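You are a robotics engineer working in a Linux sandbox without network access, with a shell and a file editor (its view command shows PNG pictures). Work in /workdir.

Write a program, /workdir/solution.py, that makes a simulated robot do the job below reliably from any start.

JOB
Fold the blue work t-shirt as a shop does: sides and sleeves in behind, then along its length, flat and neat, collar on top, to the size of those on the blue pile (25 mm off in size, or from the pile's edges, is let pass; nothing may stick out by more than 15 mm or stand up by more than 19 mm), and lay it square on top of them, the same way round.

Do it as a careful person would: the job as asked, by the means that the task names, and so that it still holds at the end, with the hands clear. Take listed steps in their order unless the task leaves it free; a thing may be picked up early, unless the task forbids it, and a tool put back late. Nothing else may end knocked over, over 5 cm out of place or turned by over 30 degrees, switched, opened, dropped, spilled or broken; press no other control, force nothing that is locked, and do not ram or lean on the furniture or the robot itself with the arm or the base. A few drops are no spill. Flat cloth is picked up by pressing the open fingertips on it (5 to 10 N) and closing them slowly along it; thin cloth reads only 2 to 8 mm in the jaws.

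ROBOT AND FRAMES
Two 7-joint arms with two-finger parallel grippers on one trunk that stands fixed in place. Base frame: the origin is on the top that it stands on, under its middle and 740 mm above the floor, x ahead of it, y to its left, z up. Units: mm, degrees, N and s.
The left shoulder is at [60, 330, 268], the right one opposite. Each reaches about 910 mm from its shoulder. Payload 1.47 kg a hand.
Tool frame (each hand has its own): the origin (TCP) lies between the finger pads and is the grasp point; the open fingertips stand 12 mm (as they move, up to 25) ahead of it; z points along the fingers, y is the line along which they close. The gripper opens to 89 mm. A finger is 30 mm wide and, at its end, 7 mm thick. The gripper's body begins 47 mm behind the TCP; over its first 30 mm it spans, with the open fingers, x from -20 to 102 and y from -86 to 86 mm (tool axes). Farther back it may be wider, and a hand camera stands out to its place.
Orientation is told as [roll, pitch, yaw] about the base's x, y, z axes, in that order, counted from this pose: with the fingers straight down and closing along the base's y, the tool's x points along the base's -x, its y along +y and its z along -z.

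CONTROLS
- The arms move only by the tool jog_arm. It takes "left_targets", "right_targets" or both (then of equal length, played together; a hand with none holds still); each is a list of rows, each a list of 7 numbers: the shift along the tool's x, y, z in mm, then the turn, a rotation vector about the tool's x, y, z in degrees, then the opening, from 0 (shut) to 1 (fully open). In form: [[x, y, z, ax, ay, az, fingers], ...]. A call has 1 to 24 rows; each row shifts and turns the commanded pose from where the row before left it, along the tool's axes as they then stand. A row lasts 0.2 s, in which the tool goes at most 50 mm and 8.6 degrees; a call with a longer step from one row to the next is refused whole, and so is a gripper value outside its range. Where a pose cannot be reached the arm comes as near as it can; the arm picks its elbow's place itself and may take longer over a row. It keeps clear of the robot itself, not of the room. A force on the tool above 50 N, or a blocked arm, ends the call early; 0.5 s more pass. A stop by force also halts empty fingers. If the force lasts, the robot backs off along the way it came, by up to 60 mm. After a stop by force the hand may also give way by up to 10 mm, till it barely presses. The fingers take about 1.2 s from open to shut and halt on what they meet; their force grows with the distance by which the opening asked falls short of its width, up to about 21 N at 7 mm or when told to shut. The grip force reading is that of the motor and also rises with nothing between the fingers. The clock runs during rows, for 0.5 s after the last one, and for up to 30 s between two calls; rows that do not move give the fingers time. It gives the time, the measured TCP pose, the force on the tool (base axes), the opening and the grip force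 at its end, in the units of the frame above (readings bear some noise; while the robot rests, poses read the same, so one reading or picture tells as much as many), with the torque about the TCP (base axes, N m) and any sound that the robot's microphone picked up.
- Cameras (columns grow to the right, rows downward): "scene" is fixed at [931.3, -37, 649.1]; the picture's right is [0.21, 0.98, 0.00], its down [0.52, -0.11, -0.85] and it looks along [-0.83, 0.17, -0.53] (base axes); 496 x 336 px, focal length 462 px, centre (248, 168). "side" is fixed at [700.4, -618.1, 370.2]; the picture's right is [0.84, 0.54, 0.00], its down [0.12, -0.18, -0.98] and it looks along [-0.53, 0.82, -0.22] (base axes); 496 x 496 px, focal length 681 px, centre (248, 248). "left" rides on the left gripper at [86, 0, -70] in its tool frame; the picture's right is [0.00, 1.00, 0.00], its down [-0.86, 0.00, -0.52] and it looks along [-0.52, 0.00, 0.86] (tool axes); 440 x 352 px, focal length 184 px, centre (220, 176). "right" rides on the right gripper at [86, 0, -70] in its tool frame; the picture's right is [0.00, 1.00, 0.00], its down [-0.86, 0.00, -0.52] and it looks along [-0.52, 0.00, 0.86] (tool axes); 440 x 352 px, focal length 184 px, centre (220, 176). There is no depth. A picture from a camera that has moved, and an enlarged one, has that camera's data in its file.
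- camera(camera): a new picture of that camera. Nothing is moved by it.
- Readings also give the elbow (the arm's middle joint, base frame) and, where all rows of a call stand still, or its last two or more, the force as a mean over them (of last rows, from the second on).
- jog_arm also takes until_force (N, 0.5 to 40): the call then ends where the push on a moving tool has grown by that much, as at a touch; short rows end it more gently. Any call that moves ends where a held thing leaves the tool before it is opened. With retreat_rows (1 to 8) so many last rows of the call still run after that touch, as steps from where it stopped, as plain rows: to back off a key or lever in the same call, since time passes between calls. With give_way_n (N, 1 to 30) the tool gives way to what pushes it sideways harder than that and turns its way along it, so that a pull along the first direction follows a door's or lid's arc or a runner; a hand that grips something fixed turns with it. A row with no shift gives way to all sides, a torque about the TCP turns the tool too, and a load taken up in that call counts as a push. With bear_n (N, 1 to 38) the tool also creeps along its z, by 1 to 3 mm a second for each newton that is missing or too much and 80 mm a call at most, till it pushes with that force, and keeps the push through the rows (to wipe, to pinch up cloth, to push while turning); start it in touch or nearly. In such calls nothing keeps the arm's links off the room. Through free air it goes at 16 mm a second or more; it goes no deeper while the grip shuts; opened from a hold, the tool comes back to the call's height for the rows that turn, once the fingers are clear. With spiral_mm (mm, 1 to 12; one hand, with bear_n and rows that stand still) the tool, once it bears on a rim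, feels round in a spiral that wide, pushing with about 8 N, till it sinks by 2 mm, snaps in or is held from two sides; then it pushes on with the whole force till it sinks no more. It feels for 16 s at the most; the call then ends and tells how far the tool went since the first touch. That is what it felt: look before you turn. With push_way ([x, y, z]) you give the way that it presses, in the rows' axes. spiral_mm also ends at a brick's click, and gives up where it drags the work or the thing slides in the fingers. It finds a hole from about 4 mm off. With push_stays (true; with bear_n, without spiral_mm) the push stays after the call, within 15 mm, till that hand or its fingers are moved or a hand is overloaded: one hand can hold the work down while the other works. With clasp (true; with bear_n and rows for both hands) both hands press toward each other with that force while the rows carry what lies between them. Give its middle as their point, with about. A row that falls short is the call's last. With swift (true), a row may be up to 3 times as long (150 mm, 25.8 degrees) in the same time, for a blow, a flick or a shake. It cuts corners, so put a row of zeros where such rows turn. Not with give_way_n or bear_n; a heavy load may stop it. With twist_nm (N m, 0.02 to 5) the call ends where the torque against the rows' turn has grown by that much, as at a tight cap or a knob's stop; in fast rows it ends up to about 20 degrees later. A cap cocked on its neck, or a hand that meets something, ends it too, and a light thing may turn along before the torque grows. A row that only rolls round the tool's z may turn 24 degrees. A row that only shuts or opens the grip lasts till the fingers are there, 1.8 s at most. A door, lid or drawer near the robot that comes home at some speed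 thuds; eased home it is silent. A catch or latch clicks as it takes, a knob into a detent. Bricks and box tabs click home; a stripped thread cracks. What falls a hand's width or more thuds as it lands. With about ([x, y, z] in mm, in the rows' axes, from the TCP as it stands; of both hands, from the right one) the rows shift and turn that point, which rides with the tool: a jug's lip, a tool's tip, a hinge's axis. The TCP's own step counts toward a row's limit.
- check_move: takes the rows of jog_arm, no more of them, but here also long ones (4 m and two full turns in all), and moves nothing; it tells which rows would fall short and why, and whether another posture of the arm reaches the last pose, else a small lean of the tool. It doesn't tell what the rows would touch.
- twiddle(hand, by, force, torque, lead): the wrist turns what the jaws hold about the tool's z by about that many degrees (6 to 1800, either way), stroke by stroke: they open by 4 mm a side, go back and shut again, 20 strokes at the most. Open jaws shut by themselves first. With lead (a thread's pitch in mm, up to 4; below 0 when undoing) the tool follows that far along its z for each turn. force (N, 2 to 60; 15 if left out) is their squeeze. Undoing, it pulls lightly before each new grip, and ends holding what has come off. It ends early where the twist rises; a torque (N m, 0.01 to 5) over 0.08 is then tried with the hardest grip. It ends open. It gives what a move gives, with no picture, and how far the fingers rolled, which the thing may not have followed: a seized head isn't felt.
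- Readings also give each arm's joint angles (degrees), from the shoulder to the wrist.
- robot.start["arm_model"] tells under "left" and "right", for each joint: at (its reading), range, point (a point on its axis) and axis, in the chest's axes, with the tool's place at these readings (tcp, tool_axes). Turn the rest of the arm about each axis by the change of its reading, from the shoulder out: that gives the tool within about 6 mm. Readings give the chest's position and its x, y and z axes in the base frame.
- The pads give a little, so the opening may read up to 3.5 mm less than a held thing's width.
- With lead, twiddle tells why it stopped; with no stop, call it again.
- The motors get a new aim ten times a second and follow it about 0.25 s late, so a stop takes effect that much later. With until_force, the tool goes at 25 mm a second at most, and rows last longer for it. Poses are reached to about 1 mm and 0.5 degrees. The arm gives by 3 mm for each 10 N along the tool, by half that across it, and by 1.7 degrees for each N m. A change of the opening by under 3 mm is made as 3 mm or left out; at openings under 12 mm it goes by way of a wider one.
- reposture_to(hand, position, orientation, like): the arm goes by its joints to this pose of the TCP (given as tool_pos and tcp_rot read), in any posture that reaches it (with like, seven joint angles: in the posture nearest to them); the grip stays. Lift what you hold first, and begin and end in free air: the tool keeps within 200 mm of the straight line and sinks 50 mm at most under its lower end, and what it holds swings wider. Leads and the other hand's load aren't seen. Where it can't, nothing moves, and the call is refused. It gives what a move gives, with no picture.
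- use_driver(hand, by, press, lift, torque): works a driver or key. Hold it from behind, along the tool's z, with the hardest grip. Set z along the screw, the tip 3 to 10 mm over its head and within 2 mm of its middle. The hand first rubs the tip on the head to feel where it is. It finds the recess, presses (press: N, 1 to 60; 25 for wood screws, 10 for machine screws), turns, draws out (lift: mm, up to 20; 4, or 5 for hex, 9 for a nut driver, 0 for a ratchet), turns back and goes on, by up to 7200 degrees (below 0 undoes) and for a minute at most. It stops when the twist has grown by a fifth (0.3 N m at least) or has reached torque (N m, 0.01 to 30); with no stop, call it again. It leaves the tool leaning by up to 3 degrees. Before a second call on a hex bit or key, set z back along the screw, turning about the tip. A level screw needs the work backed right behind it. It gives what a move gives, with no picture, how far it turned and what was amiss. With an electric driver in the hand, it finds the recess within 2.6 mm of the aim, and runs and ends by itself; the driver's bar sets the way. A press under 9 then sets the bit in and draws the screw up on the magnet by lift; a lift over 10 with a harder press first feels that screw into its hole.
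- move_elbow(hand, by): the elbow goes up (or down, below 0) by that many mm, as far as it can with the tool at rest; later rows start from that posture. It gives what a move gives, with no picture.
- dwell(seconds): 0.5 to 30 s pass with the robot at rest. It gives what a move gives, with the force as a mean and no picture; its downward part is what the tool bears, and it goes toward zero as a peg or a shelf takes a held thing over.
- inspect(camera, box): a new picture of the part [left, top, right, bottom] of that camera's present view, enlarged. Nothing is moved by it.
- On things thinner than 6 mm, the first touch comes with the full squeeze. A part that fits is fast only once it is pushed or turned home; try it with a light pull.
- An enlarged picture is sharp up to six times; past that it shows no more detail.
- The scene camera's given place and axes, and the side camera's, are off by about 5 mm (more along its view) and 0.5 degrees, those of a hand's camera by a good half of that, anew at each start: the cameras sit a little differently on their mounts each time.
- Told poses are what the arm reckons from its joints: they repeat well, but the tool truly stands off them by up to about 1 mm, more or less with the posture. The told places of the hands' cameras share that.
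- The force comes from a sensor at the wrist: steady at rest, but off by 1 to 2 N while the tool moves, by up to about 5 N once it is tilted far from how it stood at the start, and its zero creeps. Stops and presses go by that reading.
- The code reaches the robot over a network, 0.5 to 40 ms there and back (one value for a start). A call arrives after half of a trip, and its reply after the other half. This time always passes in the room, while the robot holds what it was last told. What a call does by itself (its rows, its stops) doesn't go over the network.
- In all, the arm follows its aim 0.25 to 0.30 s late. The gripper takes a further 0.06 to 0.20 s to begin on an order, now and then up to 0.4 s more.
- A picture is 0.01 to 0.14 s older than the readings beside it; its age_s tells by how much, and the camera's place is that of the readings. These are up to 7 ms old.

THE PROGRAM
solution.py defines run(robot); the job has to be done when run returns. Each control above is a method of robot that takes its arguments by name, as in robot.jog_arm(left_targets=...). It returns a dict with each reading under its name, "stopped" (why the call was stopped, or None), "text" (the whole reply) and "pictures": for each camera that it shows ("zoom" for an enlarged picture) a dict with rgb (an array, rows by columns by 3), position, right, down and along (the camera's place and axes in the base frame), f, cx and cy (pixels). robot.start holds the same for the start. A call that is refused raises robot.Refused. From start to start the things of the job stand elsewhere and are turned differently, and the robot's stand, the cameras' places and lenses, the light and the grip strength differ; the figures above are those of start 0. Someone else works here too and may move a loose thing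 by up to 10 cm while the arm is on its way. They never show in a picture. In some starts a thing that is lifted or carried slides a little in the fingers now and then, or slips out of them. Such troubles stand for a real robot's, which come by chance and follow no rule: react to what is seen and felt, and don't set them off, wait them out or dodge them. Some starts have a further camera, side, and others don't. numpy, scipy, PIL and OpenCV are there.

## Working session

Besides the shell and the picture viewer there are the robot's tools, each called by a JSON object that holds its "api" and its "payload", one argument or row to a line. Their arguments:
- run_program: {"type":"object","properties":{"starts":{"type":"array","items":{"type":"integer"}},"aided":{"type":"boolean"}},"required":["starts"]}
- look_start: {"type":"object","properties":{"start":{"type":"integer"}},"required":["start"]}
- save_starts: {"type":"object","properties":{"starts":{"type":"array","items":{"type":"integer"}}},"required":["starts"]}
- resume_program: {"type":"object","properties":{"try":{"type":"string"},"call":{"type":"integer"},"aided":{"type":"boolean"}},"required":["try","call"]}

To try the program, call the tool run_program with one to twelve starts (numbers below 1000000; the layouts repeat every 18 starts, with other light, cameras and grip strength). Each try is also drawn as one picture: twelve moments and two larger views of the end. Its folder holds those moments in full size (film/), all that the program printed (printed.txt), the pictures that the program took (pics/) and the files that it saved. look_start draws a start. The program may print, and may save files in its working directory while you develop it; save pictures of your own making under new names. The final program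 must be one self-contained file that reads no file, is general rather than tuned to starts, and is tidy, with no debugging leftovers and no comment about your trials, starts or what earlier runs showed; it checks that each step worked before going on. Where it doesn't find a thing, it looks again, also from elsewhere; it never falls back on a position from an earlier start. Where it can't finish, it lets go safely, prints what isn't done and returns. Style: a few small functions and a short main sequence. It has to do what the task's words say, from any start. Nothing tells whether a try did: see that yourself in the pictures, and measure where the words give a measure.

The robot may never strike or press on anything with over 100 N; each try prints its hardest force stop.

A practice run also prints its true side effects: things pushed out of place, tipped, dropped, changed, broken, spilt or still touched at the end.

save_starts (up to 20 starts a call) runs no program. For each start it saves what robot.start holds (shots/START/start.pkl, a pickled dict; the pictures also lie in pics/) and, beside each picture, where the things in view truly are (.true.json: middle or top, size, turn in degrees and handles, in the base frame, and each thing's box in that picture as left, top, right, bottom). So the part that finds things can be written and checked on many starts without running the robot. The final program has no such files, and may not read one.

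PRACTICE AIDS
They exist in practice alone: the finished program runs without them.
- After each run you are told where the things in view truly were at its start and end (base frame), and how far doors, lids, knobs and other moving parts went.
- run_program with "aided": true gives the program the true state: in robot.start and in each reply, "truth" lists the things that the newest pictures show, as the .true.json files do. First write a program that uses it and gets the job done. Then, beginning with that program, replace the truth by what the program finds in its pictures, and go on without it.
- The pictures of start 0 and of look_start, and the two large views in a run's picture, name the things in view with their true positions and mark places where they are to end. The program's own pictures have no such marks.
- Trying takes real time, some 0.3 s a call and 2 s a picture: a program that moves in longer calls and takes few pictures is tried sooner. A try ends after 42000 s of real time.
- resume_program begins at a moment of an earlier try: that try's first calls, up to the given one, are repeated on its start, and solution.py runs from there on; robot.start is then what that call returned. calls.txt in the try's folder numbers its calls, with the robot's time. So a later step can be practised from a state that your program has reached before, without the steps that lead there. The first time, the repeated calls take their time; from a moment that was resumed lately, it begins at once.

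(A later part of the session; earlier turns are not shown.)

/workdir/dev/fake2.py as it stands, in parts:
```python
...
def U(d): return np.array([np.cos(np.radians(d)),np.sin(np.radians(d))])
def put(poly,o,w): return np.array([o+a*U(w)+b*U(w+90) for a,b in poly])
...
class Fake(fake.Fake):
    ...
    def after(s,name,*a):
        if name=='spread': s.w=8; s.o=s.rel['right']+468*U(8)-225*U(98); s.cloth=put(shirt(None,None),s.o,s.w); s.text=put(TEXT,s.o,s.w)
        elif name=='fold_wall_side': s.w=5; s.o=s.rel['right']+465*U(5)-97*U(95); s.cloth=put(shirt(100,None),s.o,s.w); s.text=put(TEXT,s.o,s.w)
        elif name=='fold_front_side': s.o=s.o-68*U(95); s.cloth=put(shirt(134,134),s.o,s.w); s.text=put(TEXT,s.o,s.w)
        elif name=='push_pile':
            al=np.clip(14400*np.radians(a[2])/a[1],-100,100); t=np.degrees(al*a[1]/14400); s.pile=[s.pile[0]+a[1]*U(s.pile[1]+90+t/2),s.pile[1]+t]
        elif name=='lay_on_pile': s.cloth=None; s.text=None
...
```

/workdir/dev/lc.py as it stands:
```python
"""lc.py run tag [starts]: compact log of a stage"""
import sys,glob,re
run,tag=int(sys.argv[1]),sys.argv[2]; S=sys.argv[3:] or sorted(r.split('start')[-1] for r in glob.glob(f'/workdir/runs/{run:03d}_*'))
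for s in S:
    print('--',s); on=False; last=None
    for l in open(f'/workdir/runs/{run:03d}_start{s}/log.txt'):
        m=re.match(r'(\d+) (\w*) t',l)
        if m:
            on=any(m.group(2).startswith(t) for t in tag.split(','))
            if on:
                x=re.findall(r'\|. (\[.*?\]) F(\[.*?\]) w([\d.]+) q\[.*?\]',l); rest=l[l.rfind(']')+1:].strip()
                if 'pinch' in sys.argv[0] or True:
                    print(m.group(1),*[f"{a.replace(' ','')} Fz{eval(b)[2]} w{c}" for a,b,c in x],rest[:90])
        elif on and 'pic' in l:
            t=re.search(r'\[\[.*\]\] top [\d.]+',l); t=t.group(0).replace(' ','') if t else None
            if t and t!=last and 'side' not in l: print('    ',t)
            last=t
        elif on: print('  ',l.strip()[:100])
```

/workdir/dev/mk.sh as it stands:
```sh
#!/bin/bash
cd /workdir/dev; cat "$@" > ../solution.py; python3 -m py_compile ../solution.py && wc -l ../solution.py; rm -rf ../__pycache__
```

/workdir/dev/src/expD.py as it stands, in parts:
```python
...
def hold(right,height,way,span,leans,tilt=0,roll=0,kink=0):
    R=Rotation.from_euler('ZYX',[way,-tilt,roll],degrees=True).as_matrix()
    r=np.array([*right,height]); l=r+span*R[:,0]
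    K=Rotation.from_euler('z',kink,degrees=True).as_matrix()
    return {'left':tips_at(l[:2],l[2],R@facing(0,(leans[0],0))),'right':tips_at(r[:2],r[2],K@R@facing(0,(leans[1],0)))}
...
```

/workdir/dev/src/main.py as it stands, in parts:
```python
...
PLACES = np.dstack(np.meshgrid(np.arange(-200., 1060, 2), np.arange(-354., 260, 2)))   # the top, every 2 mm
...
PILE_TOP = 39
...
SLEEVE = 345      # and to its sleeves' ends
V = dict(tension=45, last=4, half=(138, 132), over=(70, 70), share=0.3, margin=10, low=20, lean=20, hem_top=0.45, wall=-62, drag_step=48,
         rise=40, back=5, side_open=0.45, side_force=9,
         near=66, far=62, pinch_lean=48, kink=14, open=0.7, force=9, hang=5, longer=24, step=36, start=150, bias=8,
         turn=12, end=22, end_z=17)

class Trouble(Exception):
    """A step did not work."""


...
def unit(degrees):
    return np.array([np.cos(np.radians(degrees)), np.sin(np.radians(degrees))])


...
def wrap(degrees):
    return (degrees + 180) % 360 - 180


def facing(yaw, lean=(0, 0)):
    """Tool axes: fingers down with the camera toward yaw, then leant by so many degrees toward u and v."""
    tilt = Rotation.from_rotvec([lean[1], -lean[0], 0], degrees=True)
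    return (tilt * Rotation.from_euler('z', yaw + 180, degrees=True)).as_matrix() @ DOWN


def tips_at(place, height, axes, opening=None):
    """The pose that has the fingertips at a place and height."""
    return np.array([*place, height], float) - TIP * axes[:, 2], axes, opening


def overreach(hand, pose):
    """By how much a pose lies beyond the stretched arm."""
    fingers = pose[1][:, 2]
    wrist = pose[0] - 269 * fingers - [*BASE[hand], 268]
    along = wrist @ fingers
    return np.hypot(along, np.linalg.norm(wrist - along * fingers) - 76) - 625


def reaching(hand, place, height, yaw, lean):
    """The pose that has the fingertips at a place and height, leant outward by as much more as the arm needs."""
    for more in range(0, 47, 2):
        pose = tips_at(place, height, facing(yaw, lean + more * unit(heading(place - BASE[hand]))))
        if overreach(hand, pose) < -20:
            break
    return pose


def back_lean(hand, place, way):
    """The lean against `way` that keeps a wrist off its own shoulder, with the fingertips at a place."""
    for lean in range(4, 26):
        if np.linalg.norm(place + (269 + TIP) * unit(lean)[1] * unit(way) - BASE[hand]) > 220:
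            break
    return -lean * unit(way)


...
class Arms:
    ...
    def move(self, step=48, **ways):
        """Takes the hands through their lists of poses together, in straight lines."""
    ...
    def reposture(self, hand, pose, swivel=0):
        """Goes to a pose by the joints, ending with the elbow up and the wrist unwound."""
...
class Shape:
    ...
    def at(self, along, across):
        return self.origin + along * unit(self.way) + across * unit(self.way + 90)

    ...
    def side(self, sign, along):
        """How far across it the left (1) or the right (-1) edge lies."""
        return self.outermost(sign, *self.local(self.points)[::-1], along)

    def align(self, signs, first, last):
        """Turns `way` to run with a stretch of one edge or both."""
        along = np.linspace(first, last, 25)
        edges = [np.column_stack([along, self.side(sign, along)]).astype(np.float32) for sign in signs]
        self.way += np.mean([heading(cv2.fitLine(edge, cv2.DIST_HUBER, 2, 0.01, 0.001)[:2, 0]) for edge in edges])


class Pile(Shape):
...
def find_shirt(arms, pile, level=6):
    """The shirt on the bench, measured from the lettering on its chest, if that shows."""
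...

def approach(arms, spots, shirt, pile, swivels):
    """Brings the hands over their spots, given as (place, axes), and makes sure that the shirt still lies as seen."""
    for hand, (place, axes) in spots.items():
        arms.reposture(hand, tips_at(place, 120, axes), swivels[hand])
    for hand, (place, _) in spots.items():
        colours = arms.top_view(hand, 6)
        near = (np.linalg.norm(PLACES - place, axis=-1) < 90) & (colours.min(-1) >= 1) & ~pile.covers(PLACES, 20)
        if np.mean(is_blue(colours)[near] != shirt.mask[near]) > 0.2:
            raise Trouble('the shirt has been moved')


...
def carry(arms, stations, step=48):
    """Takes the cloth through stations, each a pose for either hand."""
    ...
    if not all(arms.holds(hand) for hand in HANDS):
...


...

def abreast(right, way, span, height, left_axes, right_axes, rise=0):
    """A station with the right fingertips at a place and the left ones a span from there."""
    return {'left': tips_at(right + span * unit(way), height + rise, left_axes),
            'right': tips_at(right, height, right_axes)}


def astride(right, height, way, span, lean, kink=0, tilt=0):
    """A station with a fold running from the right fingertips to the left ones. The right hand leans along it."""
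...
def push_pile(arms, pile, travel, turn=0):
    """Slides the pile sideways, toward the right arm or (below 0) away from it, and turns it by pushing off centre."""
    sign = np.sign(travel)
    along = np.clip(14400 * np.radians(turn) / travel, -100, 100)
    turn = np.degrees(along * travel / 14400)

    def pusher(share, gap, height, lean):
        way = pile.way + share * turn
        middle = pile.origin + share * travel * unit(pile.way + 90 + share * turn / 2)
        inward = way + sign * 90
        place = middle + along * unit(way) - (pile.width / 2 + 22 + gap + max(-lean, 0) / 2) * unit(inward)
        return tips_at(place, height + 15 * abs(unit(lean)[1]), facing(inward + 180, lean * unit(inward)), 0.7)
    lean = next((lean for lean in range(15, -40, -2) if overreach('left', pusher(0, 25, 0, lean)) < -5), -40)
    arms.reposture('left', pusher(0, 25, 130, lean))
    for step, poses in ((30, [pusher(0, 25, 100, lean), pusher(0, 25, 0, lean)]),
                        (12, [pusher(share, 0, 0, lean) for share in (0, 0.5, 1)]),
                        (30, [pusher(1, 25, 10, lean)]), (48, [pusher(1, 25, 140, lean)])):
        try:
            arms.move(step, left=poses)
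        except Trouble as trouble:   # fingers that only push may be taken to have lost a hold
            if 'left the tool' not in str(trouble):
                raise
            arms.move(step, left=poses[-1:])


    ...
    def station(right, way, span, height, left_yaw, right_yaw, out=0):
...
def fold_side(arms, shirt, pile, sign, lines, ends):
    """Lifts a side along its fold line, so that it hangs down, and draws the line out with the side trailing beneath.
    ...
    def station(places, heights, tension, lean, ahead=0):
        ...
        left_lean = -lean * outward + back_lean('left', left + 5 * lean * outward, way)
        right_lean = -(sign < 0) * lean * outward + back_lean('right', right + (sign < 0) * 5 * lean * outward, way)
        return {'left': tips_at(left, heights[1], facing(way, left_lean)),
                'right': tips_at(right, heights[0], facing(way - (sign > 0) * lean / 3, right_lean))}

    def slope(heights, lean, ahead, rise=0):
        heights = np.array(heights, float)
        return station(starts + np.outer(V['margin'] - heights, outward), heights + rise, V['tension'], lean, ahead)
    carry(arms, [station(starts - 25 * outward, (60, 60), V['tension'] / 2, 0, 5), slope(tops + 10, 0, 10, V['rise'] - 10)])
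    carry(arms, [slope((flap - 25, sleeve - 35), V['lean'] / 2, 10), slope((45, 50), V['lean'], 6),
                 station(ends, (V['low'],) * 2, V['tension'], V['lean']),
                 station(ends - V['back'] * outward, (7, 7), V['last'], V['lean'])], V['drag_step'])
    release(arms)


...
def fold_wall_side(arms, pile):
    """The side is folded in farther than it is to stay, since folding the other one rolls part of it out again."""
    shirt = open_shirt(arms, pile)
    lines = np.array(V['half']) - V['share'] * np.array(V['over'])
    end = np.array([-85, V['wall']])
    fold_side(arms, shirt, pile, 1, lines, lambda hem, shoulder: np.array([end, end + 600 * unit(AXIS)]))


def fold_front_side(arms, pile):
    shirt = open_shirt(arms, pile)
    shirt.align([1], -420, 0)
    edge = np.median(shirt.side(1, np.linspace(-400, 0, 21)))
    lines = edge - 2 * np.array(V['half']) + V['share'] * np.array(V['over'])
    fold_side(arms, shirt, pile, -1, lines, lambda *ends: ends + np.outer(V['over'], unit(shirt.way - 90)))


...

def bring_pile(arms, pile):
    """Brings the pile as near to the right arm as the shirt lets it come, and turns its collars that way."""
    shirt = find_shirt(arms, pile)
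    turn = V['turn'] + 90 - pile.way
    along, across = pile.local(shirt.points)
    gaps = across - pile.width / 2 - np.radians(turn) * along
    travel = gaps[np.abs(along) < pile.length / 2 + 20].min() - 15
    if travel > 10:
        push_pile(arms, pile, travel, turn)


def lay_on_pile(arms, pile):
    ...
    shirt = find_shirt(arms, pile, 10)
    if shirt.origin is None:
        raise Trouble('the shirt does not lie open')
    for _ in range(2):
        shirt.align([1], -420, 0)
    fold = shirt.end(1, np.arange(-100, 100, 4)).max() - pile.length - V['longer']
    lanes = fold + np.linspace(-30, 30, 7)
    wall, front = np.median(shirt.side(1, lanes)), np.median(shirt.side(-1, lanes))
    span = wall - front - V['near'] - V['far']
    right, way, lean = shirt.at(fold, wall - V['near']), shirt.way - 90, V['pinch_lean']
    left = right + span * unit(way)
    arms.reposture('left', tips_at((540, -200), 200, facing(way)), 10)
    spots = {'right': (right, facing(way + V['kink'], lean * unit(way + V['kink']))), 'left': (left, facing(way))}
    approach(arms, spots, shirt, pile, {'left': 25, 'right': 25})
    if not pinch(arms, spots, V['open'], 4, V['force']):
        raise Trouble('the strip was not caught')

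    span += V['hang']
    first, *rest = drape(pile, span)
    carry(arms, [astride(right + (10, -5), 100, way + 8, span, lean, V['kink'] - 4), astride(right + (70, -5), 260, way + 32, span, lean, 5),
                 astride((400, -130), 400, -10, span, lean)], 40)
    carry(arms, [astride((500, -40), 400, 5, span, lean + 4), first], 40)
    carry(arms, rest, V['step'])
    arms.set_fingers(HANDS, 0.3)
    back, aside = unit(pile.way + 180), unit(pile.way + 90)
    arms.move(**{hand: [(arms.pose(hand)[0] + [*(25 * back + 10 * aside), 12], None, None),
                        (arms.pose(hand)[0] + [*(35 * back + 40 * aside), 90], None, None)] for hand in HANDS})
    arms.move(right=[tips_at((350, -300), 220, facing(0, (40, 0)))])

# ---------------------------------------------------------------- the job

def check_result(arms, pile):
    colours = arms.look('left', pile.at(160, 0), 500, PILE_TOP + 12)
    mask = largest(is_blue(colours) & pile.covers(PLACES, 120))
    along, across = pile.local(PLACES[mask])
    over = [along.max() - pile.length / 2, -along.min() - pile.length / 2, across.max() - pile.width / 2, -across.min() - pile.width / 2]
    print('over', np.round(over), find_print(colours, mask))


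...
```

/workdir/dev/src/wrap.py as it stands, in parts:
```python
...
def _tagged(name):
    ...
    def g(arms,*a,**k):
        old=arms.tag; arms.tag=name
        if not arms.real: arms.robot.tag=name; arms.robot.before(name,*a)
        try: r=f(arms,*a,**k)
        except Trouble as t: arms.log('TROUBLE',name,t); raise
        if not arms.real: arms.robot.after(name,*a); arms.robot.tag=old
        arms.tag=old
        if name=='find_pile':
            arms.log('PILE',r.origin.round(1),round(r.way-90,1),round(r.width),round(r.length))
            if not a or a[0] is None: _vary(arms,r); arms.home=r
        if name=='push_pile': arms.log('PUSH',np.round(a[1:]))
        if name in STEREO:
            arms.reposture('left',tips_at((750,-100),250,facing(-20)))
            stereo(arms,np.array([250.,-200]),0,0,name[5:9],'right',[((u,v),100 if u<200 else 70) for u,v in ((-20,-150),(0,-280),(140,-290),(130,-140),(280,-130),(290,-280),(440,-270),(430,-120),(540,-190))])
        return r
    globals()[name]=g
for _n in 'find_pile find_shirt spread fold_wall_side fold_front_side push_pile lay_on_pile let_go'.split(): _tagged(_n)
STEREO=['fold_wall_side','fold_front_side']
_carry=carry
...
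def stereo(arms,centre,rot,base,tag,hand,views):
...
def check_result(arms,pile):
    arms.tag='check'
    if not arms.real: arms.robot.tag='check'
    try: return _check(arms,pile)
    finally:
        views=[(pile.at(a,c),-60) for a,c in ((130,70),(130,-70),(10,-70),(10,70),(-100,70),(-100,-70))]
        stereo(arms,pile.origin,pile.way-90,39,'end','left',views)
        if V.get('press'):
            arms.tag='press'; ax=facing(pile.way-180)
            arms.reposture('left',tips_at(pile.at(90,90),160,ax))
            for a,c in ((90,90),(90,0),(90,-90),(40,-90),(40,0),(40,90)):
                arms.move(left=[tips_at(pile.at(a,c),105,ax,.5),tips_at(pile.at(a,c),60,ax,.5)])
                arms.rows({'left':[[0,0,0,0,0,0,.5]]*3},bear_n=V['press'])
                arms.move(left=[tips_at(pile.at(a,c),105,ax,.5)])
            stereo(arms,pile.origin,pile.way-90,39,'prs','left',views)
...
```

```bash
cd /workdir/dev; cp src/main.py src/main_022.py; cat fake.py | head -120; python3 lc.py 022 lay_on_pile 2 | cut -c1-260
```

```text
"""kinematic stand-in for the robot"""
import sys; sys.path.insert(0,'/workdir/dev')
from lib import Kin,ori,rpy,Rot,np,pickle,UV
B=Rot.from_euler('z',45,degrees=True).as_matrix()
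def segd(a,b,c,d):
    t=np.linspace(0,1,9)[:,None]; P=a+(b-a)*t; e=d-c
    s=np.clip(((P-c)@e)/max(e@e,1e-9),0,1)[:,None]
    return np.linalg.norm(P-(c+e*s),axis=1).min()
def caps(k,q,g):
    p,R,P,A=k.fk(q); w=28+30*g
    off=P[4]-A[4]*((P[4]-P[3])@A[4])
    base=P[0]*[1,1,0]
    return {'col':(base,P[0],63),'sho':(P[1],P[1]-75*A[1],55),'up':(P[1]+.45*(P[2]-P[1]),P[2],52),'up2':(P[1]-85*A[1],P[1]+.5*(P[2]-P[1])-60*A[1],40),'elb':(P[3],P[3]+75*A[3],48),'f2':(P[4]+60*A[5],P[4]+60*A[5]+110*A[4],35),
      'fore':(off,P[4],48),'wri':(P[4]-25*A[5],P[4]+25*A[5],45),'w2':(P[4],P[6],42),'hand':(P[6],p-80*R[:,2],45),
      'body':(p-55*R[:,2]-w*R[:,1],p-55*R[:,2]+w*R[:,1],25),'cam':(p-75*R[:,2],p-75*R[:,2]+88*R[:,0],24),'fing':(p-30*R[:,2],p+12*R[:,2],16)}
POLE=B@[-14,28,0]
class Fake:
    class Refused(Exception): pass
    def __init__(s,n,verbose=True):
        s.start=pickle.load(open(f'/workdir/shots/{n}/start.pkl','rb')); s.n=n
        s.k={h:Kin(s.start,h) for h in ('left','right')}
        s.q={h:np.array(s.start[h+'_joint angles']) for h in s.k}; s.g={h:1. for h in s.k}
        s.cmd={h:s.k[h].fk(s.q[h])[:2] for h in s.k}; s.t=0; s.verbose=verbose; s.calls=0; s.tag=''; s.worst={}; s.hist=[]
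        import json,glob
        T={}
        for f in glob.glob(f'/workdir/shots/{n}/pics/*.true.json'):
            for t in json.load(open(f))['things']: T[(t['name'],tuple(t['centre']))]=t
        s.start['truth']=list(T.values()); s.reset()
    def reset(s): s.m={'wall':(1e9,''),'back':(1e9,''),'arms':(1e9,''),'self':(1e9,''),'pole':(1e9,''),'lim':(1e9,''),'short':(0,'')}
    def low(s,k,v,t):
        if v<s.m[k][0]: s.m[k]=(v,t)
    def check(s):
        C={h:caps(s.k[h],s.q[h],s.g[h]) for h in s.k}
        s.hist.append((s.tag,{h:s.q[h].copy() for h in s.k},dict(s.g)))
        for n,(a,b,r) in C['left'].items(): s.low('wall',425-max(UV(a)[1],UV(b)[1])-r,n)
        for n,(a,b,r) in C['right'].items(): s.low('back',450+min(UV(a)[0],UV(b)[0])-r,n)
        for n,(a,b,r) in C['left'].items():
            for n2,(c,d,r2) in C['right'].items():
                if np.linalg.norm(a+b-c-d)<900: s.low('arms',segd(a,b,c,d)-r-r2,f'L{n}-R{n2}')
        for h in C:
            for n in ('wri','w2','hand','body','cam','fing'):
                for n2 in ('col','sho','up'):
                    a,b,r=C[h][n]; c,d,r2=C[h][n2]; s.low('self',segd(a,b,c,d)-r-r2,f'{h[0]} {n}-{n2}')
            for n,(a,b,r) in C[h].items():
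                s.low('pole',segd(a,b,POLE,POLE+[0,0,900])-20-r+(45 if n in('f2','elb','fore','up','up2') else 0),f'{h[0]} {n}')
            d=np.minimum(s.q[h]-s.k[h].lim[:,0],s.k[h].lim[:,1]-s.q[h]); s.low('lim',d.min(),f'{h[0]} J{d.argmin()+1}')
    def reply(s,name):
        s.calls+=1; r={'stopped':None,'time':round(s.t,1),'text':'','pictures':{},'truth':s.start['truth']}
        for h in s.k:
            p,R,P,A=s.k[h].fk(s.q[h])
            r.update({h+'_tool_pos':p,h+'_tcp_rot':rpy(R),h+'_gripper_width':max(13 if s.tag in ('e2','lay_on_pile','fold_length') else 4.0,s.g[h]*88.9),h+'_wrist_force':[0,0,0],h+'_joint angles':s.q[h].round(1).tolist(),h+'_elbow':P[3],h+'_grasp_force':0})
        if name:
            bad={k:v for k,v in s.m.items() if v[0]<{'wall':30,'back':-100,'arms':20,'self':12,'pole':33,'lim':1.5,'short':-3}[k]}
            for k,v in s.m.items():
                if v[0]<s.worst.get(k,(1e9,))[0]: s.worst[k]=(round(v[0]),v[1],s.tag)
            if s.verbose>1 or (s.verbose and bad):
                print(f'{s.calls:3d} {s.t:5.1f} {s.tag:10s}',*[f"{h[0]}{np.round(B.T@r[h+'_tool_pos']).astype(int).tolist()} q{np.round(s.q[h]).astype(int).tolist()}" for h in s.k],*[f'!{k} {v[0]:.0f} {v[1]}' for k,v in bad.items()])
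        s.reset(); return r
    def jog_arm(s,left_targets=None,right_targets=None,**kw):
        T={h:t for h,t in (('left',left_targets),('right',right_targets)) if t}
        n=len(next(iter(T.values()))); assert 1<=n<=24 and all(len(t)==n for t in T.values())
        f=3 if kw.get('swift') else 1
        for i in range(n):
            for h,t in T.items():
                r=np.array(t[i]); assert np.linalg.norm(r[:3])<=50*f and np.linalg.norm(r[3:6])<=8.6*f and 0<=r[6]<=1,r
                for _ in range(2):
                    p,R=s.cmd[h]; s.cmd[h]=(p+R@r[:3]/2,R)
                    R2=R@Rot.from_rotvec(r[3:6]*(_+1)/2,degrees=True).as_matrix()
                    s.q[h],ok=s.k[h].ik(s.cmd[h][0],R2,s.q[h],25,0)
                s.cmd[h]=(s.cmd[h][0],R2); s.g[h]=r[6]
                s.low('short',-np.linalg.norm(s.k[h].fk(s.q[h])[0]-s.cmd[h][0]),h)
            s.check()
        s.t+=.2*n+.5+(2.3 if 'bear_n' in kw else 0)
        for h in T: s.cmd[h]=s.k[h].fk(s.q[h])[:2]
        return s.reply('jog')
    def reposture_to(s,hand,position,orientation,like):
        s.q[hand],ok=s.k[hand].ik(np.array(position),ori(*orientation),like,200); assert ok
        s.cmd[hand]=s.k[hand].fk(s.q[hand])[:2]; s.t+=2.2; s.check(); return s.reply('rep')
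    def move_elbow(s,hand,by):
        k=s.k[hand]; p,R=s.cmd[hand]; q=s.q[hand]; z0=k.fk(q)[2][3][2]; q0=q.copy()
        for it in range(150):
            pc,Rc,P,A=k.fk(q); J=np.vstack([np.cross(A,pc-P).T/250,A.T]); n=np.linalg.svd(J)[2][-1]
            g=sum(n[i]*np.cross(A[i],P[3]-P[i])[2] for i in range(3))*np.sign(by)
            q2,ok=k.ik(p,R,q+np.sign(g)*n*3,20,0)
            z=k.fk(q2)[2][3][2]
            if not ok or (z-P[3][2])*np.sign(by)<0.6 or abs(z-z0)>abs(by): break
            q=q2; s.q[hand]=q
            if it%4==0: s.check()
        s.check(); s.t+=1+np.abs(q-q0).max()/60; return s.reply('elbow')
    def dwell(s,seconds): s.t+=seconds; return s.reply('')
    def camera(s,camera):
        r=s.reply('')
        if camera in s.k:
            p,R=s.k[camera].fk(s.q[camera])[:2]
            pic={'position':p+R@[86,0,-70],'right':R@[0,1,0],'down':R@[-.857,0,-.516],'along':R@[-.516,0,.857],'f':184,'cx':220,'cy':176,'rgb':np.zeros((352,440,3),np.uint8)}
        else: pic=s.start['pictures'][camera]
        r['pictures']={camera:pic}; return r
    def inspect(s,camera,box):
        r=s.camera(camera); r['pictures']={'zoom':r['pictures'][camera]}; return r
-- 2
110 [541,-199,200] Fz-0.3 w62.3 [204,-319,315] Fz-1.3 w88.7 
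111 [541,-199,200] Fz-0.2 w62.3 [219,-168,120] Fz1.7 w88.7 
112 [237,-304,120] Fz-0.2 w62.3 [218,-168,120] Fz1.8 w88.7 
     [[-52,-274,2],[-85,-344,2],[419,-120,5],[461,-273,1],[579,-218,2]]top27.0
115 [238,-305,5] Fz-0.4 w62.3 [220,-168,17] Fz1.6 w62.9 
116 [238,-309,4] Fz9.4 w6.8 [225,-175,15] Fz13.7 w6.1 
117 [238,-309,4] Fz9.4 w6.8 [225,-175,16] Fz2.9 w21.7 
118 [238,-309,4] Fz9.4 w6.8 [217,-169,11] Fz5.5 w71.2 
119 [238,-309,4] Fz9.5 w6.8 [219,-169,15] Fz12.7 w7.6 
   DRAPE span 143 [(60, -5), (54, -6), (48, -17), (48, -11), (50, -4), (54, -3)]
120 [539,-154,396] Fz-1.2 w6.8 [402,-130,401] Fz-1.2 w7.2 
     [[390,-127,139],[554,-135,83],[399,-112,198],[477,-137,136],[512,-102,65]]top436.0
123 [774,36,395] Fz-0.3 w6.8 [635,5,406] Fz-2.1 w7.2 
     [[643,-6,140],[786,41,80],[634,11,196],[714,16,144],[711,63,66]]top439.0
126 [845,-259,56] Fz1.2 w6.8 [707,-291,64] Fz0.1 w7.2 
     [[647,-78,53],[795,11,44],[661,-95,58],[713,-37,45],[721,36,41]]top97.0
129 [845,-258,56] Fz-0.1 w26.8 [707,-291,65] Fz-0.9 w26.4 
130 [814,-302,145] Fz-0.1 w26.8 [676,-333,154] Fz-1.1 w26.4 
131 [814,-302,145] Fz-0.3 w26.8 [350,-299,220] Fz-0.9 w26.4 
```

```bash
cd /workdir/dev; python3 - <<'E'
s=open('src/main.py').read()
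def R(a,b,n=1):
    global s
    assert s.count(a)>=1,a
    s=s.replace(a,b)
a=s.index("V = dict("); b=s.index("class Trouble")
s=s[:a]+'''V = dict(tension=30, last=4, wall_line=(124, 120), width=(266, 262), over=(35, 50), margin=10, low=20, lean=20, hem_top=0.45, wall=-68, drag_step=48,
         rise=55, ahead=3, hemward=5, side_open=0.45, side_force=9,
         near=70, far=68, pinch_lean=48, kink=0, open=0.7, force=9, hang=5, longer=24, step=36, start=150, bias=2,
         turn=12, end=20, end_z=17, pat_depth=8, pat_yaw=180, prepat=0)


'''+s[b:]
R('''def approach(arms, spots, shirt, pile, swivels):''','''def approach(arms, spots, shirt, pile, swivels, height=120):''')
R("arms.reposture(hand, tips_at(place, 120, axes), swivels[hand])","arms.reposture(hand, tips_at(place, height, axes), swivels[hand])")
R('''    carry(arms, [station(starts - 25 * outward, (60, 60), V['tension'] / 2, 0, 5), slope(tops + 10, 0, 10, V['rise'] - 10)])
    carry(arms, [slope((flap - 25, sleeve - 35), V['lean'] / 2, 10), slope((45, 50), V['lean'], 6),
                 station(ends, (V['low'],) * 2, V['tension'], V['lean']),
                 station(ends - V['back'] * outward, (7, 7), V['last'], V['lean'])], V['drag_step'])
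''','''    carry(arms, [station(starts - 25 * outward, (60, 60), V['tension'] / 2, 0, V['ahead']), slope(tops + 10, 0, V['ahead'], V['rise'] - 10)])
    carry(arms, [slope((flap - 25, sleeve - 35), V['lean'] / 2, V['ahead']), slope((45, 50), V['lean'], V['ahead'] / 2),
                 station(0.4 * starts + 0.6 * ends, (V['low'],) * 2, V['tension'] * 0.7, V['lean']),
                 station(ends, (7, 7), V['last'], V['lean'])], V['drag_step'])
''')
R("    lines = np.array(V['half']) - V['share'] * np.array(V['over'])\n    end","    lines = np.array(V['wall_line'])\n    end")
R('''    lines = edge - 2 * np.array(V['half']) + V['share'] * np.array(V['over'])
    fold_side(arms, shirt, pile, -1, lines, lambda *ends: ends + np.outer(V['over'], unit(shirt.way - 90)))''','''    lines = edge - np.array(V['width'])
    fold_side(arms, shirt, pile, -1, lines,
              lambda *ends: ends + np.outer(V['over'], unit(shirt.way - 90)) - V['hemward'] * unit(shirt.way))''')
R('''    arms.reposture('left', tips_at((540, -200), 200, facing(way)), 10)''','''    arms.reposture('left', tips_at((540, -200), 200, facing(way)), -50)''')
R("approach(arms, spots, shirt, pile, {'left': 25, 'right': 25})","approach(arms, spots, shirt, pile, {'left': 0, 'right': 10}, 70)")
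R('''    carry(arms, [astride(right + (10, -5), 100, way + 8, span, lean, V['kink'] - 4), astride(right + (70, -5), 260, way + 32, span, lean, 5),''',
'''    carry(arms, [astride(right + (5, -5), 50, way + 3, span, lean, V['kink']), astride(right + (20, -15), 130, way + 16, span, lean, V['kink']),
                 astride(right + (70, -10), 260, way + 35, span, lean),''')
R('''    for step, poses in ((30, [pusher(0, 25, 100, lean), pusher(0, 25, 0, lean)]),
                        (12, [pusher(share, 0, 0, lean) for share in (0, 0.5, 1)]),
                        (30, [pusher(1, 25, 10, lean)]), (48, [pusher(1, 25, 140, lean)])):
        try:
            arms.move(step, left=poses)
        except Trouble as trouble:   # fingers that only push may be taken to have lost a hold
            if 'left the tool' not in str(trouble):
                raise
            arms.move(step, left=poses[-1:])
''','''    nudge(arms, 'left', [pusher(0, 25, 100, lean), pusher(0, 25, 0, lean)], 30)
    nudge(arms, 'left', [pusher(share, 0, 0, lean) for share in (0, 0.5, 1)], 12)
    nudge(arms, 'left', [pusher(1, 25, 10, lean)], 30)
    nudge(arms, 'left', [pusher(1, 25, 140, lean)])
''')
R('''def abreast(right''','''def nudge(arms, hand, poses, step=48):
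    """Moves open fingers that touch things on their way. The robot may take the end of a touch for a lost hold."""
    try:
        arms.move(step, **{hand: poses})
    except Trouble as trouble:
        if 'left the tool' not in str(trouble):
            raise
        arms.move(step, **{hand: poses[-1:]})


def pat(arms, hand, places, level, yaw):
    """Pats the cloth flat with the open fingertips, at each of the places."""
    poses = []
    for place in places:
        lean = next((lean for lean in range(0, 40, 2)
                     if overreach(hand, tips_at(place, level + 65, facing(yaw, lean * unit(yaw)))) < -10), 40)
        low = level + 15 * unit(lean)[1]
        poses += [tips_at(place, height, facing(yaw, lean * unit(yaw)), 0.55) for height in (level + 60, low, low, level + 60)]
    arms.reposture(hand, poses[0])
    for first in range(0, len(poses), 12):
        nudge(arms, hand, poses[first:first + 12])


def abreast(right''')
a=s.index("def reaching("); b=s.index("def back_lean(")
s=s[:a]+s[b:]
R('''# ---------------------------------------------------------------- the job
''','''def flatten(arms, pile):
    if V['pat_yaw'] == 180:
        alongs, acrosses = np.linspace(125, -160, 7), (0, 98, -98)
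    else:
        alongs, acrosses = (115, 20, -75, -140), (0, 59, -59, 116, -116)
    places = [pile.at(along, across) for k, across in enumerate(acrosses) for along in alongs[::(-1) ** k]]
    pat(arms, 'left', places, PILE_TOP + V['pat_depth'], pile.way - V['pat_yaw'])


def flatten_strip(arms, pile):
    shirt = find_shirt(arms, pile, 10)
    if shirt.origin is None:
        return
    shirt.align([1], -420, 0)
    edge = np.median(shirt.side(1, np.linspace(-400, 0, 21)))
    alongs = np.linspace(-330, 140, 11)
    places = [shirt.at(along, edge - inward) for k, inward in enumerate((36, 232)) for along in alongs[::(-1) ** k]]
    arms.reposture('left', tips_at((750, -100), 250, facing(-20)))
    pat(arms, 'right', places, 4, shirt.way)


# ---------------------------------------------------------------- the job
''')
R('''        bring_pile(arms, pile)
''','''        if V['prepat']:
            flatten_strip(arms, pile)
        bring_pile(arms, pile)
''')
R('''        check_result(arms, pile)
''','''        flatten(arms, pile)
        check_result(arms, pile)
''')
open('src/main.py','w').write(s)

s=open('src/wrap.py').read()
R("push_pile lay_on_pile let_go'","push_pile lay_on_pile let_go flatten flatten_strip'")
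a=s.index("        if V.get('press'):"); b=s.index("_LAY={")
s=s[:a]+'''_flatten=flatten
def flatten(arms,pile):
    views=[(pile.at(a,c),-60) for a,c in ((130,70),(130,-70),(10,-70),(10,70),(-100,70),(-100,-70))]
    if V.get('laid',1): stereo(arms,pile.origin,pile.way-90,39,'laid','left',views)
    _flatten(arms,pile)
'''+s[b:]
R("STEREO=['fold_wall_side','fold_front_side']","STEREO=['fold_front_side','flatten_strip']")
R("name[5:9],'right'","name[5:9] if name[1]=='o' else 'pat','right'")
open('src/wrap.py','w').write(s)
E
cat > src/var.py <<'E'
SNAP=['lay_on_pile']
VAR={0:dict(),1:dict(prepat=1),2:dict(pat_yaw=90),3:dict(prepat=1,pat_yaw=90),4:dict(pat_depth=4),
     6:dict(over=(20,35),width=(272,268)),7:dict(near=55,far=55),8:dict(prepat=1,pat_depth=4,hang=12),9:dict(near=82,far=80),14:dict(pat_depth=12,hang=0),
     15:dict(tension=22,rise=65,prepat=1),12:dict(hang=14,pat_yaw=90,pat_depth=4)}
E
./mk.sh src/main.py src/wrap.py src/var.py; python3 fake2.py 1 0 1 3 9 2>&1 | cut -c1-250
```

```text
764 ../solution.py
start 0
   # PILE [699. -65.] -0.0 274 350
   # LAYOUT 0 {'tension': 30, 'last': 4, 'wall_line': (124, 120), 'width': (266, 262), 'over': (35, 50), 'margin': 10, 'low': 20, 'lean': 20, 'hem_top': 0.45, 'wall': -68, 'drag_step': 48, 'rise': 55, 'ahead': 3, 'hemward': 5, 'side_open': 0.45, 'sid
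   # PUSH [-78.  12.]
   # PILE [776.7 -56.8] 11.9 274 350
 27  46.6 spread     l[449, 86, 130] q[-24, -34, 3, 163, 9, 67, 4] r[-59, -77, 131] q[60, -44, 37, 163, 33, 66, 25] !pole 32 r body
 28  48.8 find_shirt l[550, 116, 336] q[-55, -47, 0, 143, 31, 82, -89] r[-59, -77, 131] q[60, -44, 37, 163, 33, 66, 25] !pole 32 r body
   # PUSH [59.  0.]
   # PILE [718.8 -69. ] 11.8 274 350
   # DRAPE span 140 [(62, -6), (56, -8), (48, -24), (48, -29), (48, -22), (48, -16)]
over [ -1. -10.  -2.  -3.] (None, 0)
198 {'wall': (76, 'elb', 'spread'), 'back': (-39, 'up', 'fold_wall_side'), 'self': (34, 'r wri-col', 'fold_wall_side'), 'pole': (32, 'r body', 'spread'), 'lim': (2, 'r J4', 'fold_front_side'), 'short': (0, 'left', 'stereo'), 'arms': (53, 'Lbody-Rcol'
start 1
   # PILE [770.6 -84. ] 8.9 274 351
   # LAYOUT 1 {'tension': 30, 'last': 4, 'wall_line': (124, 120), 'width': (266, 262), 'over': (35, 50), 'margin': 10, 'low': 20, 'lean': 20, 'hem_top': 0.45, 'wall': -68, 'drag_step': 48, 'rise': 55, 'ahead': 3, 'hemward': 5, 'side_open': 0.45, 'sid
 20  36.8 spread     l[449, 86, 130] q[-24, -34, 3, 163, 9, 67, 4] r[-59, -77, 131] q[64, -42, 33, 163, 30, 64, 28] !pole 32 r body
 21  39.0 find_shirt l[550, 116, 336] q[-55, -47, 0, 143, 31, 82, -89] r[-59, -77, 131] q[64, -42, 33, 163, 30, 64, 28] !pole 32 r body
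   # PUSH [47.  3.]
   # PILE [724.9 -92.3] 11.8 274 351
   # DRAPE span 140 [(60, -3), (54, -4), (48, -24), (48, -26), (48, -17), (48, -10)]
over [  0. -10.  -2.  -3.] (None, 0)
   # PUSH [-46.  -3.]
251 {'wall': (76, 'elb', 'spread'), 'back': (-39, 'up', 'fold_wall_side'), 'arms': (20, 'Lbody-Rf2', 'spread'), 'self': (34, 'r wri-col', 'fold_wall_side'), 'pole': (32, 'r body', 'spread'), 'lim': (2, 'r J4', 'fold_front_side'), 'short': (0, 'left',
start 3
   # PILE [ 796.6 -102.1] 2.1 275 351
   # LAYOUT 3 {'tension': 30, 'last': 4, 'wall_line': (124, 120), 'width': (266, 262), 'over': (35, 50), 'margin': 10, 'low': 20, 'lean': 20, 'hem_top': 0.45, 'wall': -68, 'drag_step': 48, 'rise': 55, 'ahead': 3, 'hemward': 5, 'side_open': 0.45, 'sid
 20  36.4 spread     l[449, 86, 130] q[-24, -34, 3, 163, 9, 67, 4] r[-59, -77, 131] q[62, -43, 35, 163, 32, 65, 27] !pole 32 r body
 21  38.6 find_shirt l[550, 116, 336] q[-55, -47, 0, 143, 31, 82, -89] r[-59, -77, 131] q[62, -43, 35, 163, 32, 65, 27] !pole 32 r body
   # PUSH [72. 10.]
   # PILE [ 725.6 -110.1] 11.9 275 351
   # DRAPE span 139 [(58, -2), (52, -2), (48, -27), (48, -26), (48, -16), (48, -8)]
over [ -1. -10.  -3.  -3.] (None, 0)
   # PUSH [-71. -10.]
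254 {'wall': (56, 'up', 'spread'), 'back': (-39, 'up', 'fold_wall_side'), 'arms': (41, 'Lfing-Rcam', 'spread'), 'self': (34, 'r wri-col', 'fold_wall_side'), 'pole': (32, 'r body', 'spread'), 'lim': (2, 'r J4', 'fold_front_side'), 'short': (0, 'left',
start 9
   # PILE [ 800.5 -136.5] 5.0 275 350
   # LAYOUT 9 {'tension': 30, 'last': 4, 'wall_line': (124, 120), 'width': (266, 262), 'over': (35, 50), 'margin': 10, 'low': 20, 'lean': 20, 'hem_top': 0.45, 'wall': -68, 'drag_step': 48, 'rise': 55, 'ahead': 3, 'hemward': 5, 'side_open': 0.45, 'sid
 20  36.4 spread     l[449, 86, 130] q[-24, -34, 3, 163, 9, 67, 4] r[-59, -77, 131] q[65, -42, 33, 163, 30, 64, 28] !pole 32 r body
 21  38.6 find_shirt l[550, 116, 336] q[-55, -47, 0, 143, 31, 82, -89] r[-59, -77, 131] q[65, -42, 33, 163, 30, 64, 28] !pole 32 r body
   # PUSH [67.  7.]
   # PILE [ 734.8 -146.6] 12.2 275 350
   # DRAPE span 116 [(62, -7), (56, -8), (48, -12), (48, -6), (52, -3), (58, -2)]
over [  1. -10.  -4.  -3.] (None, 0)
   # PUSH [-66.  -7.]
196 {'wall': (74, 'elb', 'stereo'), 'back': (-39, 'up', 'fold_wall_side'), 'self': (34, 'r wri-col', 'fold_wall_side'), 'pole': (32, 'r body', 'spread'), 'lim': (2, 'r J4', 'fold_front_side'), 'short': (0, 'left', 'push_pile'), 'arms': (40, 'Lbody-Rf
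```

```bash
cd /workdir/dev; python3 - <<'E'
s=open('fake2.py').read()
s=s.replace("s.o=s.rel['right']+465*U(5)-97*U(95); s.cloth=put(shirt(100,None)","s.o=s.rel['right']+472*U(5)-118*U(95); s.cloth=put(shirt(127,None)")
s=s.replace("s.o=s.o-68*U(95); s.cloth=put(shirt(134,134),s.o,s.w)","s.o=s.o-48*U(95)+8*U(5); s.w=3.5; s.cloth=put(shirt(134,136),s.o,s.w)")
open('fake2.py','w').write(s)
s=open('src/main.py').read()
a='''    span = wall - front - V['near'] - V['far']
'''
assert a in s
s=s.replace(a,'''    if shirt.at(fold, front)[1] < PLACES[..., 1].min() + 6:
        front = min(front, wall - 270)
'''+a)
open('src/main.py','w').write(s)
E
./mk.sh src/main.py src/wrap.py src/var.py; python3 fake2.py 2 7 2>&1 | cut -c1-250 | grep -v stereo | sed -n '28,200p'
```

```text
766 ../solution.py
 33  56.2 fold_wall_side l[516, -7, 31] q[-34, -5, 28, 163, 64, 21, -17] r[-83, -68, 32] q[94, -19, 15, 174, 18, 27, 49]
 34  57.3 fold_wall_side l[517, 5, 124] q[-39, -31, 24, 164, 45, 46, 0] r[-81, -68, 127] q[93, -41, 13, 168, 14, 56, 51]
 35  59.5 find_shirt l[550, 116, 336] q[-55, -47, 0, 143, 31, 82, -89] r[-81, -68, 127] q[93, -41, 13, 168, 14, 56, 51]
 37  61.7 find_shirt l[550, 116, 336] q[-55, -47, 0, 143, 31, 82, -89] r[207, -332, 336] q[21, -4, 0, 105, 25, 96, -125]
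 39  63.9 fold_front_side l[550, 116, 336] q[-55, -47, 0, 143, 31, 82, -89] r[-48, -325, 144] q[34, -52, 0, 169, -5, 78, -16]
 40  66.1 fold_front_side l[536, -261, 145] q[-8, 16, 25, 112, -9, 53, 72] r[-48, -325, 144] q[34, -52, 0, 169, -5, 78, -16]
 43  67.6 fold_front_side l[536, -261, 30] q[-5, 29, 21, 116, -16, 38, 77] r[-48, -325, 33] q[32, -29, 0, 179, -7, 45, -13]
 44  71.2 fold_front_side l[536, -261, 30] q[-5, 29, 21, 116, -16, 38, 77] r[-48, -325, 33] q[32, -29, 0, 179, -7, 45, -13]
 45  73.5 fold_front_side l[541, -36, 300] q[-25, -24, 16, 127, 9, 79, 44] r[-64, -165, 239] q[56, -57, 17, 154, 15, 95, 6]
 46  76.2 fold_front_side l[543, -319, 30] q[2, 54, 27, 72, -24, 80, 81] r[-53, -369, 30] q[26, -22, -31, 174, -3, 44, -48]
 47  76.9 fold_front_side l[543, -319, 30] q[2, 54, 27, 72, -24, 80, 81] r[-53, -369, 30] q[26, -22, -31, 174, -3, 44, -48]
 48  78.0 fold_front_side l[546, -330, 123] q[4, 51, 28, 61, -22, 93, 79] r[-50, -381, 123] q[21, -41, -25, 166, -6, 70, -43]
 49  80.2            l[750, -100, 275] q[-13, 16, 0, 89, 0, 75, 12] r[-50, -381, 123] q[21, -41, -25, 166, -6, 70, -43]
 60  95.1 find_shirt l[550, 116, 336] q[-55, -47, 0, 143, 31, 82, -89] r[512, -268, 206] q[35, 45, 3, 62, 31, 69, -88]
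 62  97.3 find_shirt l[550, 116, 336] q[-55, -47, 0, 143, 31, 82, -89] r[207, -332, 336] q[21, -4, 0, 105, 25, 96, -125]
 64  99.5 push_pile  l[979, -37, 157] q[-26, 54, 0, 51, -3, 64, 14] r[207, -332, 336] q[21, -4, 0, 105, 25, 96, -125]
 65 101.0 push_pile  l[978, -37, 27] q[-26, 62, 0, 58, -3, 49, 14] r[207, -332, 336] q[21, -4, 0, 105, 25, 96, -125]
 66 103.7 push_pile  l[874, 12, 27] q[-21, 39, -7, 100, -2, 32, 33] r[207, -332, 336] q[21, -4, 0, 105, 25, 96, -125]
 67 104.4 push_pile  l[898, 17, 37] q[-23, 41, -7, 94, -2, 36, 31] r[207, -332, 336] q[21, -4, 0, 105, 25, 96, -125]
 68 105.5 push_pile  l[899, 17, 167] q[-22, 30, -7, 89, -2, 52, 30] r[207, -332, 336] q[21, -4, 0, 105, 25, 96, -125]
   # PUSH [47. 18.]
 69 107.7 find_pile  l[760, 96, 396] q[-48, -5, 0, 101, 31, 78, -83] r[207, -332, 336] q[21, -4, 0, 105, 25, 96, -125]
   # PILE [ 738.1 -115.8] 11.9 275 351
 71 109.9 find_shirt l[550, 116, 336] q[-55, -47, 0, 143, 31, 82, -89] r[207, -332, 336] q[21, -4, 0, 105, 25, 96, -125]
 73 112.1 find_shirt l[550, 116, 336] q[-55, -47, 0, 143, 31, 82, -89] r[207, -332, 336] q[21, -4, 0, 105, 25, 96, -125]
 75 114.3 lay_on_pile l[540, -200, 225] q[61, 1, -50, 117, 1, 63, -30] r[207, -332, 336] q[21, -4, 0, 105, 25, 96, -125]
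 76 116.5 lay_on_pile l[540, -200, 225] q[61, 1, -50, 117, 1, 63, -30] r[210, -105, 87] q[78, 28, 10, 111, -41, 80, 150]
 77 118.7 lay_on_pile l[225, -287, 95] q[51, 13, 0, 125, 0, 42, 11] r[210, -105, 87] q[78, 28, 10, 111, -41, 80, 150]
 80 119.8 lay_on_pile l[225, -287, 30] q[51, 21, 0, 126, 0, 33, 11] r[210, -105, 33] q[78, 34, 9, 111, -43, 76, 154]
 81 124.0 lay_on_pile l[225, -287, 30] q[51, 21, 0, 126, 0, 33, 11] r[210, -105, 33] q[78, 34, 9, 111, -43, 76, 154]
   # DRAPE span 169 [(58, -8), (52, -8), (48, -31), (48, -29), (48, -19), (48, -10)]
 82 127.9 lay_on_pile l[566, -159, 425] q[29, -1, -23, 86, -1, 95, 41] r[382, -127, 426] q[69, -6, -3, 110, -38, 38, 52]
 83 130.2 lay_on_pile l[787, 48, 419] q[4, 17, -43, 69, 11, 97, 21] r[603, 6, 417] q[58, 46, 12, 50, -14, 27, 6]
 84 133.5 lay_on_pile l[845, -252, 80] q[15, 59, -34, 62, 21, 56, 44] r[667, -290, 82] q[32, 75, 24, 49, -12, 13, -17]
 85 134.2 lay_on_pile l[845, -252, 80] q[15, 59, -34, 62, 21, 56, 44] r[667, -290, 82] q[32, 75, 24, 49, -12, 13, -17]
 86 135.3 lay_on_pile l[813, -294, 170] q[17, 57, -35, 51, 19, 70, 49] r[635, -332, 172] q[22, 57, 29, 68, -12, 14, -19]
 87 137.2 lay_on_pile l[813, -294, 170] q[17, 57, -35, 51, 19, 70, 49] r[334, -300, 239] q[-6, -12, 52, 140, 44, 10, -37]
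 95 147.8 flatten    l[712, 7, 132] q[-22, 8, 0, 124, 0, 48, -55] r[334, -300, 239] q[-6, -12, 52, 140, 44, 10, -37]
 96 151.9 flatten    l[732, -86, 132] q[-17, 18, 3, 110, -1, 52, -46] r[334, -300, 239] q[-6, -12, 52, 140, 44, 10, -37]
 97 156.0 flatten    l[761, -226, 132] q[-8, 39, 5, 79, -4, 63, -36] r[334, -300, 239] q[-6, -12, 52, 140, 44, 10, -37]
 98 160.5 flatten    l[665, -246, 132] q[-2, 27, 6, 96, -4, 56, -28] r[334, -300, 239] q[-6, -12, 52, 140, 44, 10, -37]
 99 164.6 flatten    l[636, -106, 132] q[-10, 7, 4, 126, -1, 47, -38] r[334, -300, 239] q[-6, -12, 52, 140, 44, 10, -37]
100 169.5 flatten    l[808, 27, 132] q[-23, 22, -6, 104, 3, 54, -63] r[334, -300, 239] q[-6, -12, 52, 140, 44, 10, -37]
101 173.6 flatten    l[837, -113, 132] q[-15, 38, -3, 79, 2, 63, -51] r[334, -300, 239] q[-6, -12, 52, 140, 44, 10, -37]
102 177.9 flatten    l[865, -244, 131] q[-15, 50, 5, 63, 11, 54, -51] r[334, -300, 239] q[-6, -12, 52, 140, 44, 10, -37]
103 180.1 check      l[695, 77, 396] q[-45, -17, 0, 114, 31, 77, -80] r[334, -300, 239] q[-6, -12, 52, 140, 44, 10, -37]
over [  1. -10.  -3.  -4.] (None, 0)
112 190.7 push_pile  l[531, -60, 158] q[6, -21, 0, 152, -20, 43, -104] r[334, -300, 239] q[-6, -12, 52, 140, 44, 10, -37]
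113 192.4 push_pile  l[531, -60, 28] q[-1, 3, 1, 155, -44, 18, -82] r[334, -300, 239] q[-6, -12, 52, 140, 44, 10, -37]
114 195.1 push_pile  l[629, 1, 28] q[-17, 8, -4, 152, -38, 7, -124] r[334, -300, 239] q[-6, -12, 52, 140, 44, 10, -37]
115 195.8 push_pile  l[604, 4, 38] q[-16, 2, -3, 157, -38, 8, -123] r[334, -300, 239] q[-6, -12, 52, 140, 44, 10, -37]
116 196.9 push_pile  l[604, 4, 168] q[-11, -22, -2, 153, -13, 36, -144] r[334, -300, 239] q[-6, -12, 52, 140, 44, 10, -37]
   # PUSH [-46. -18.]
197 {'wall': (67, 'up', 'spread'), 'back': (-39, 'up', 'fold_wall_side'), 'arms': (39, 'Lsho-Rf2', 'lay_on_pile'), 'self': (34, 'r wri-col', 'fold_wall_side'), 'pole': (32, 'r body', 'spread'), 'lim': (2, 'r J4', 'fold_front_side'), 'short': (0, 'lef
```

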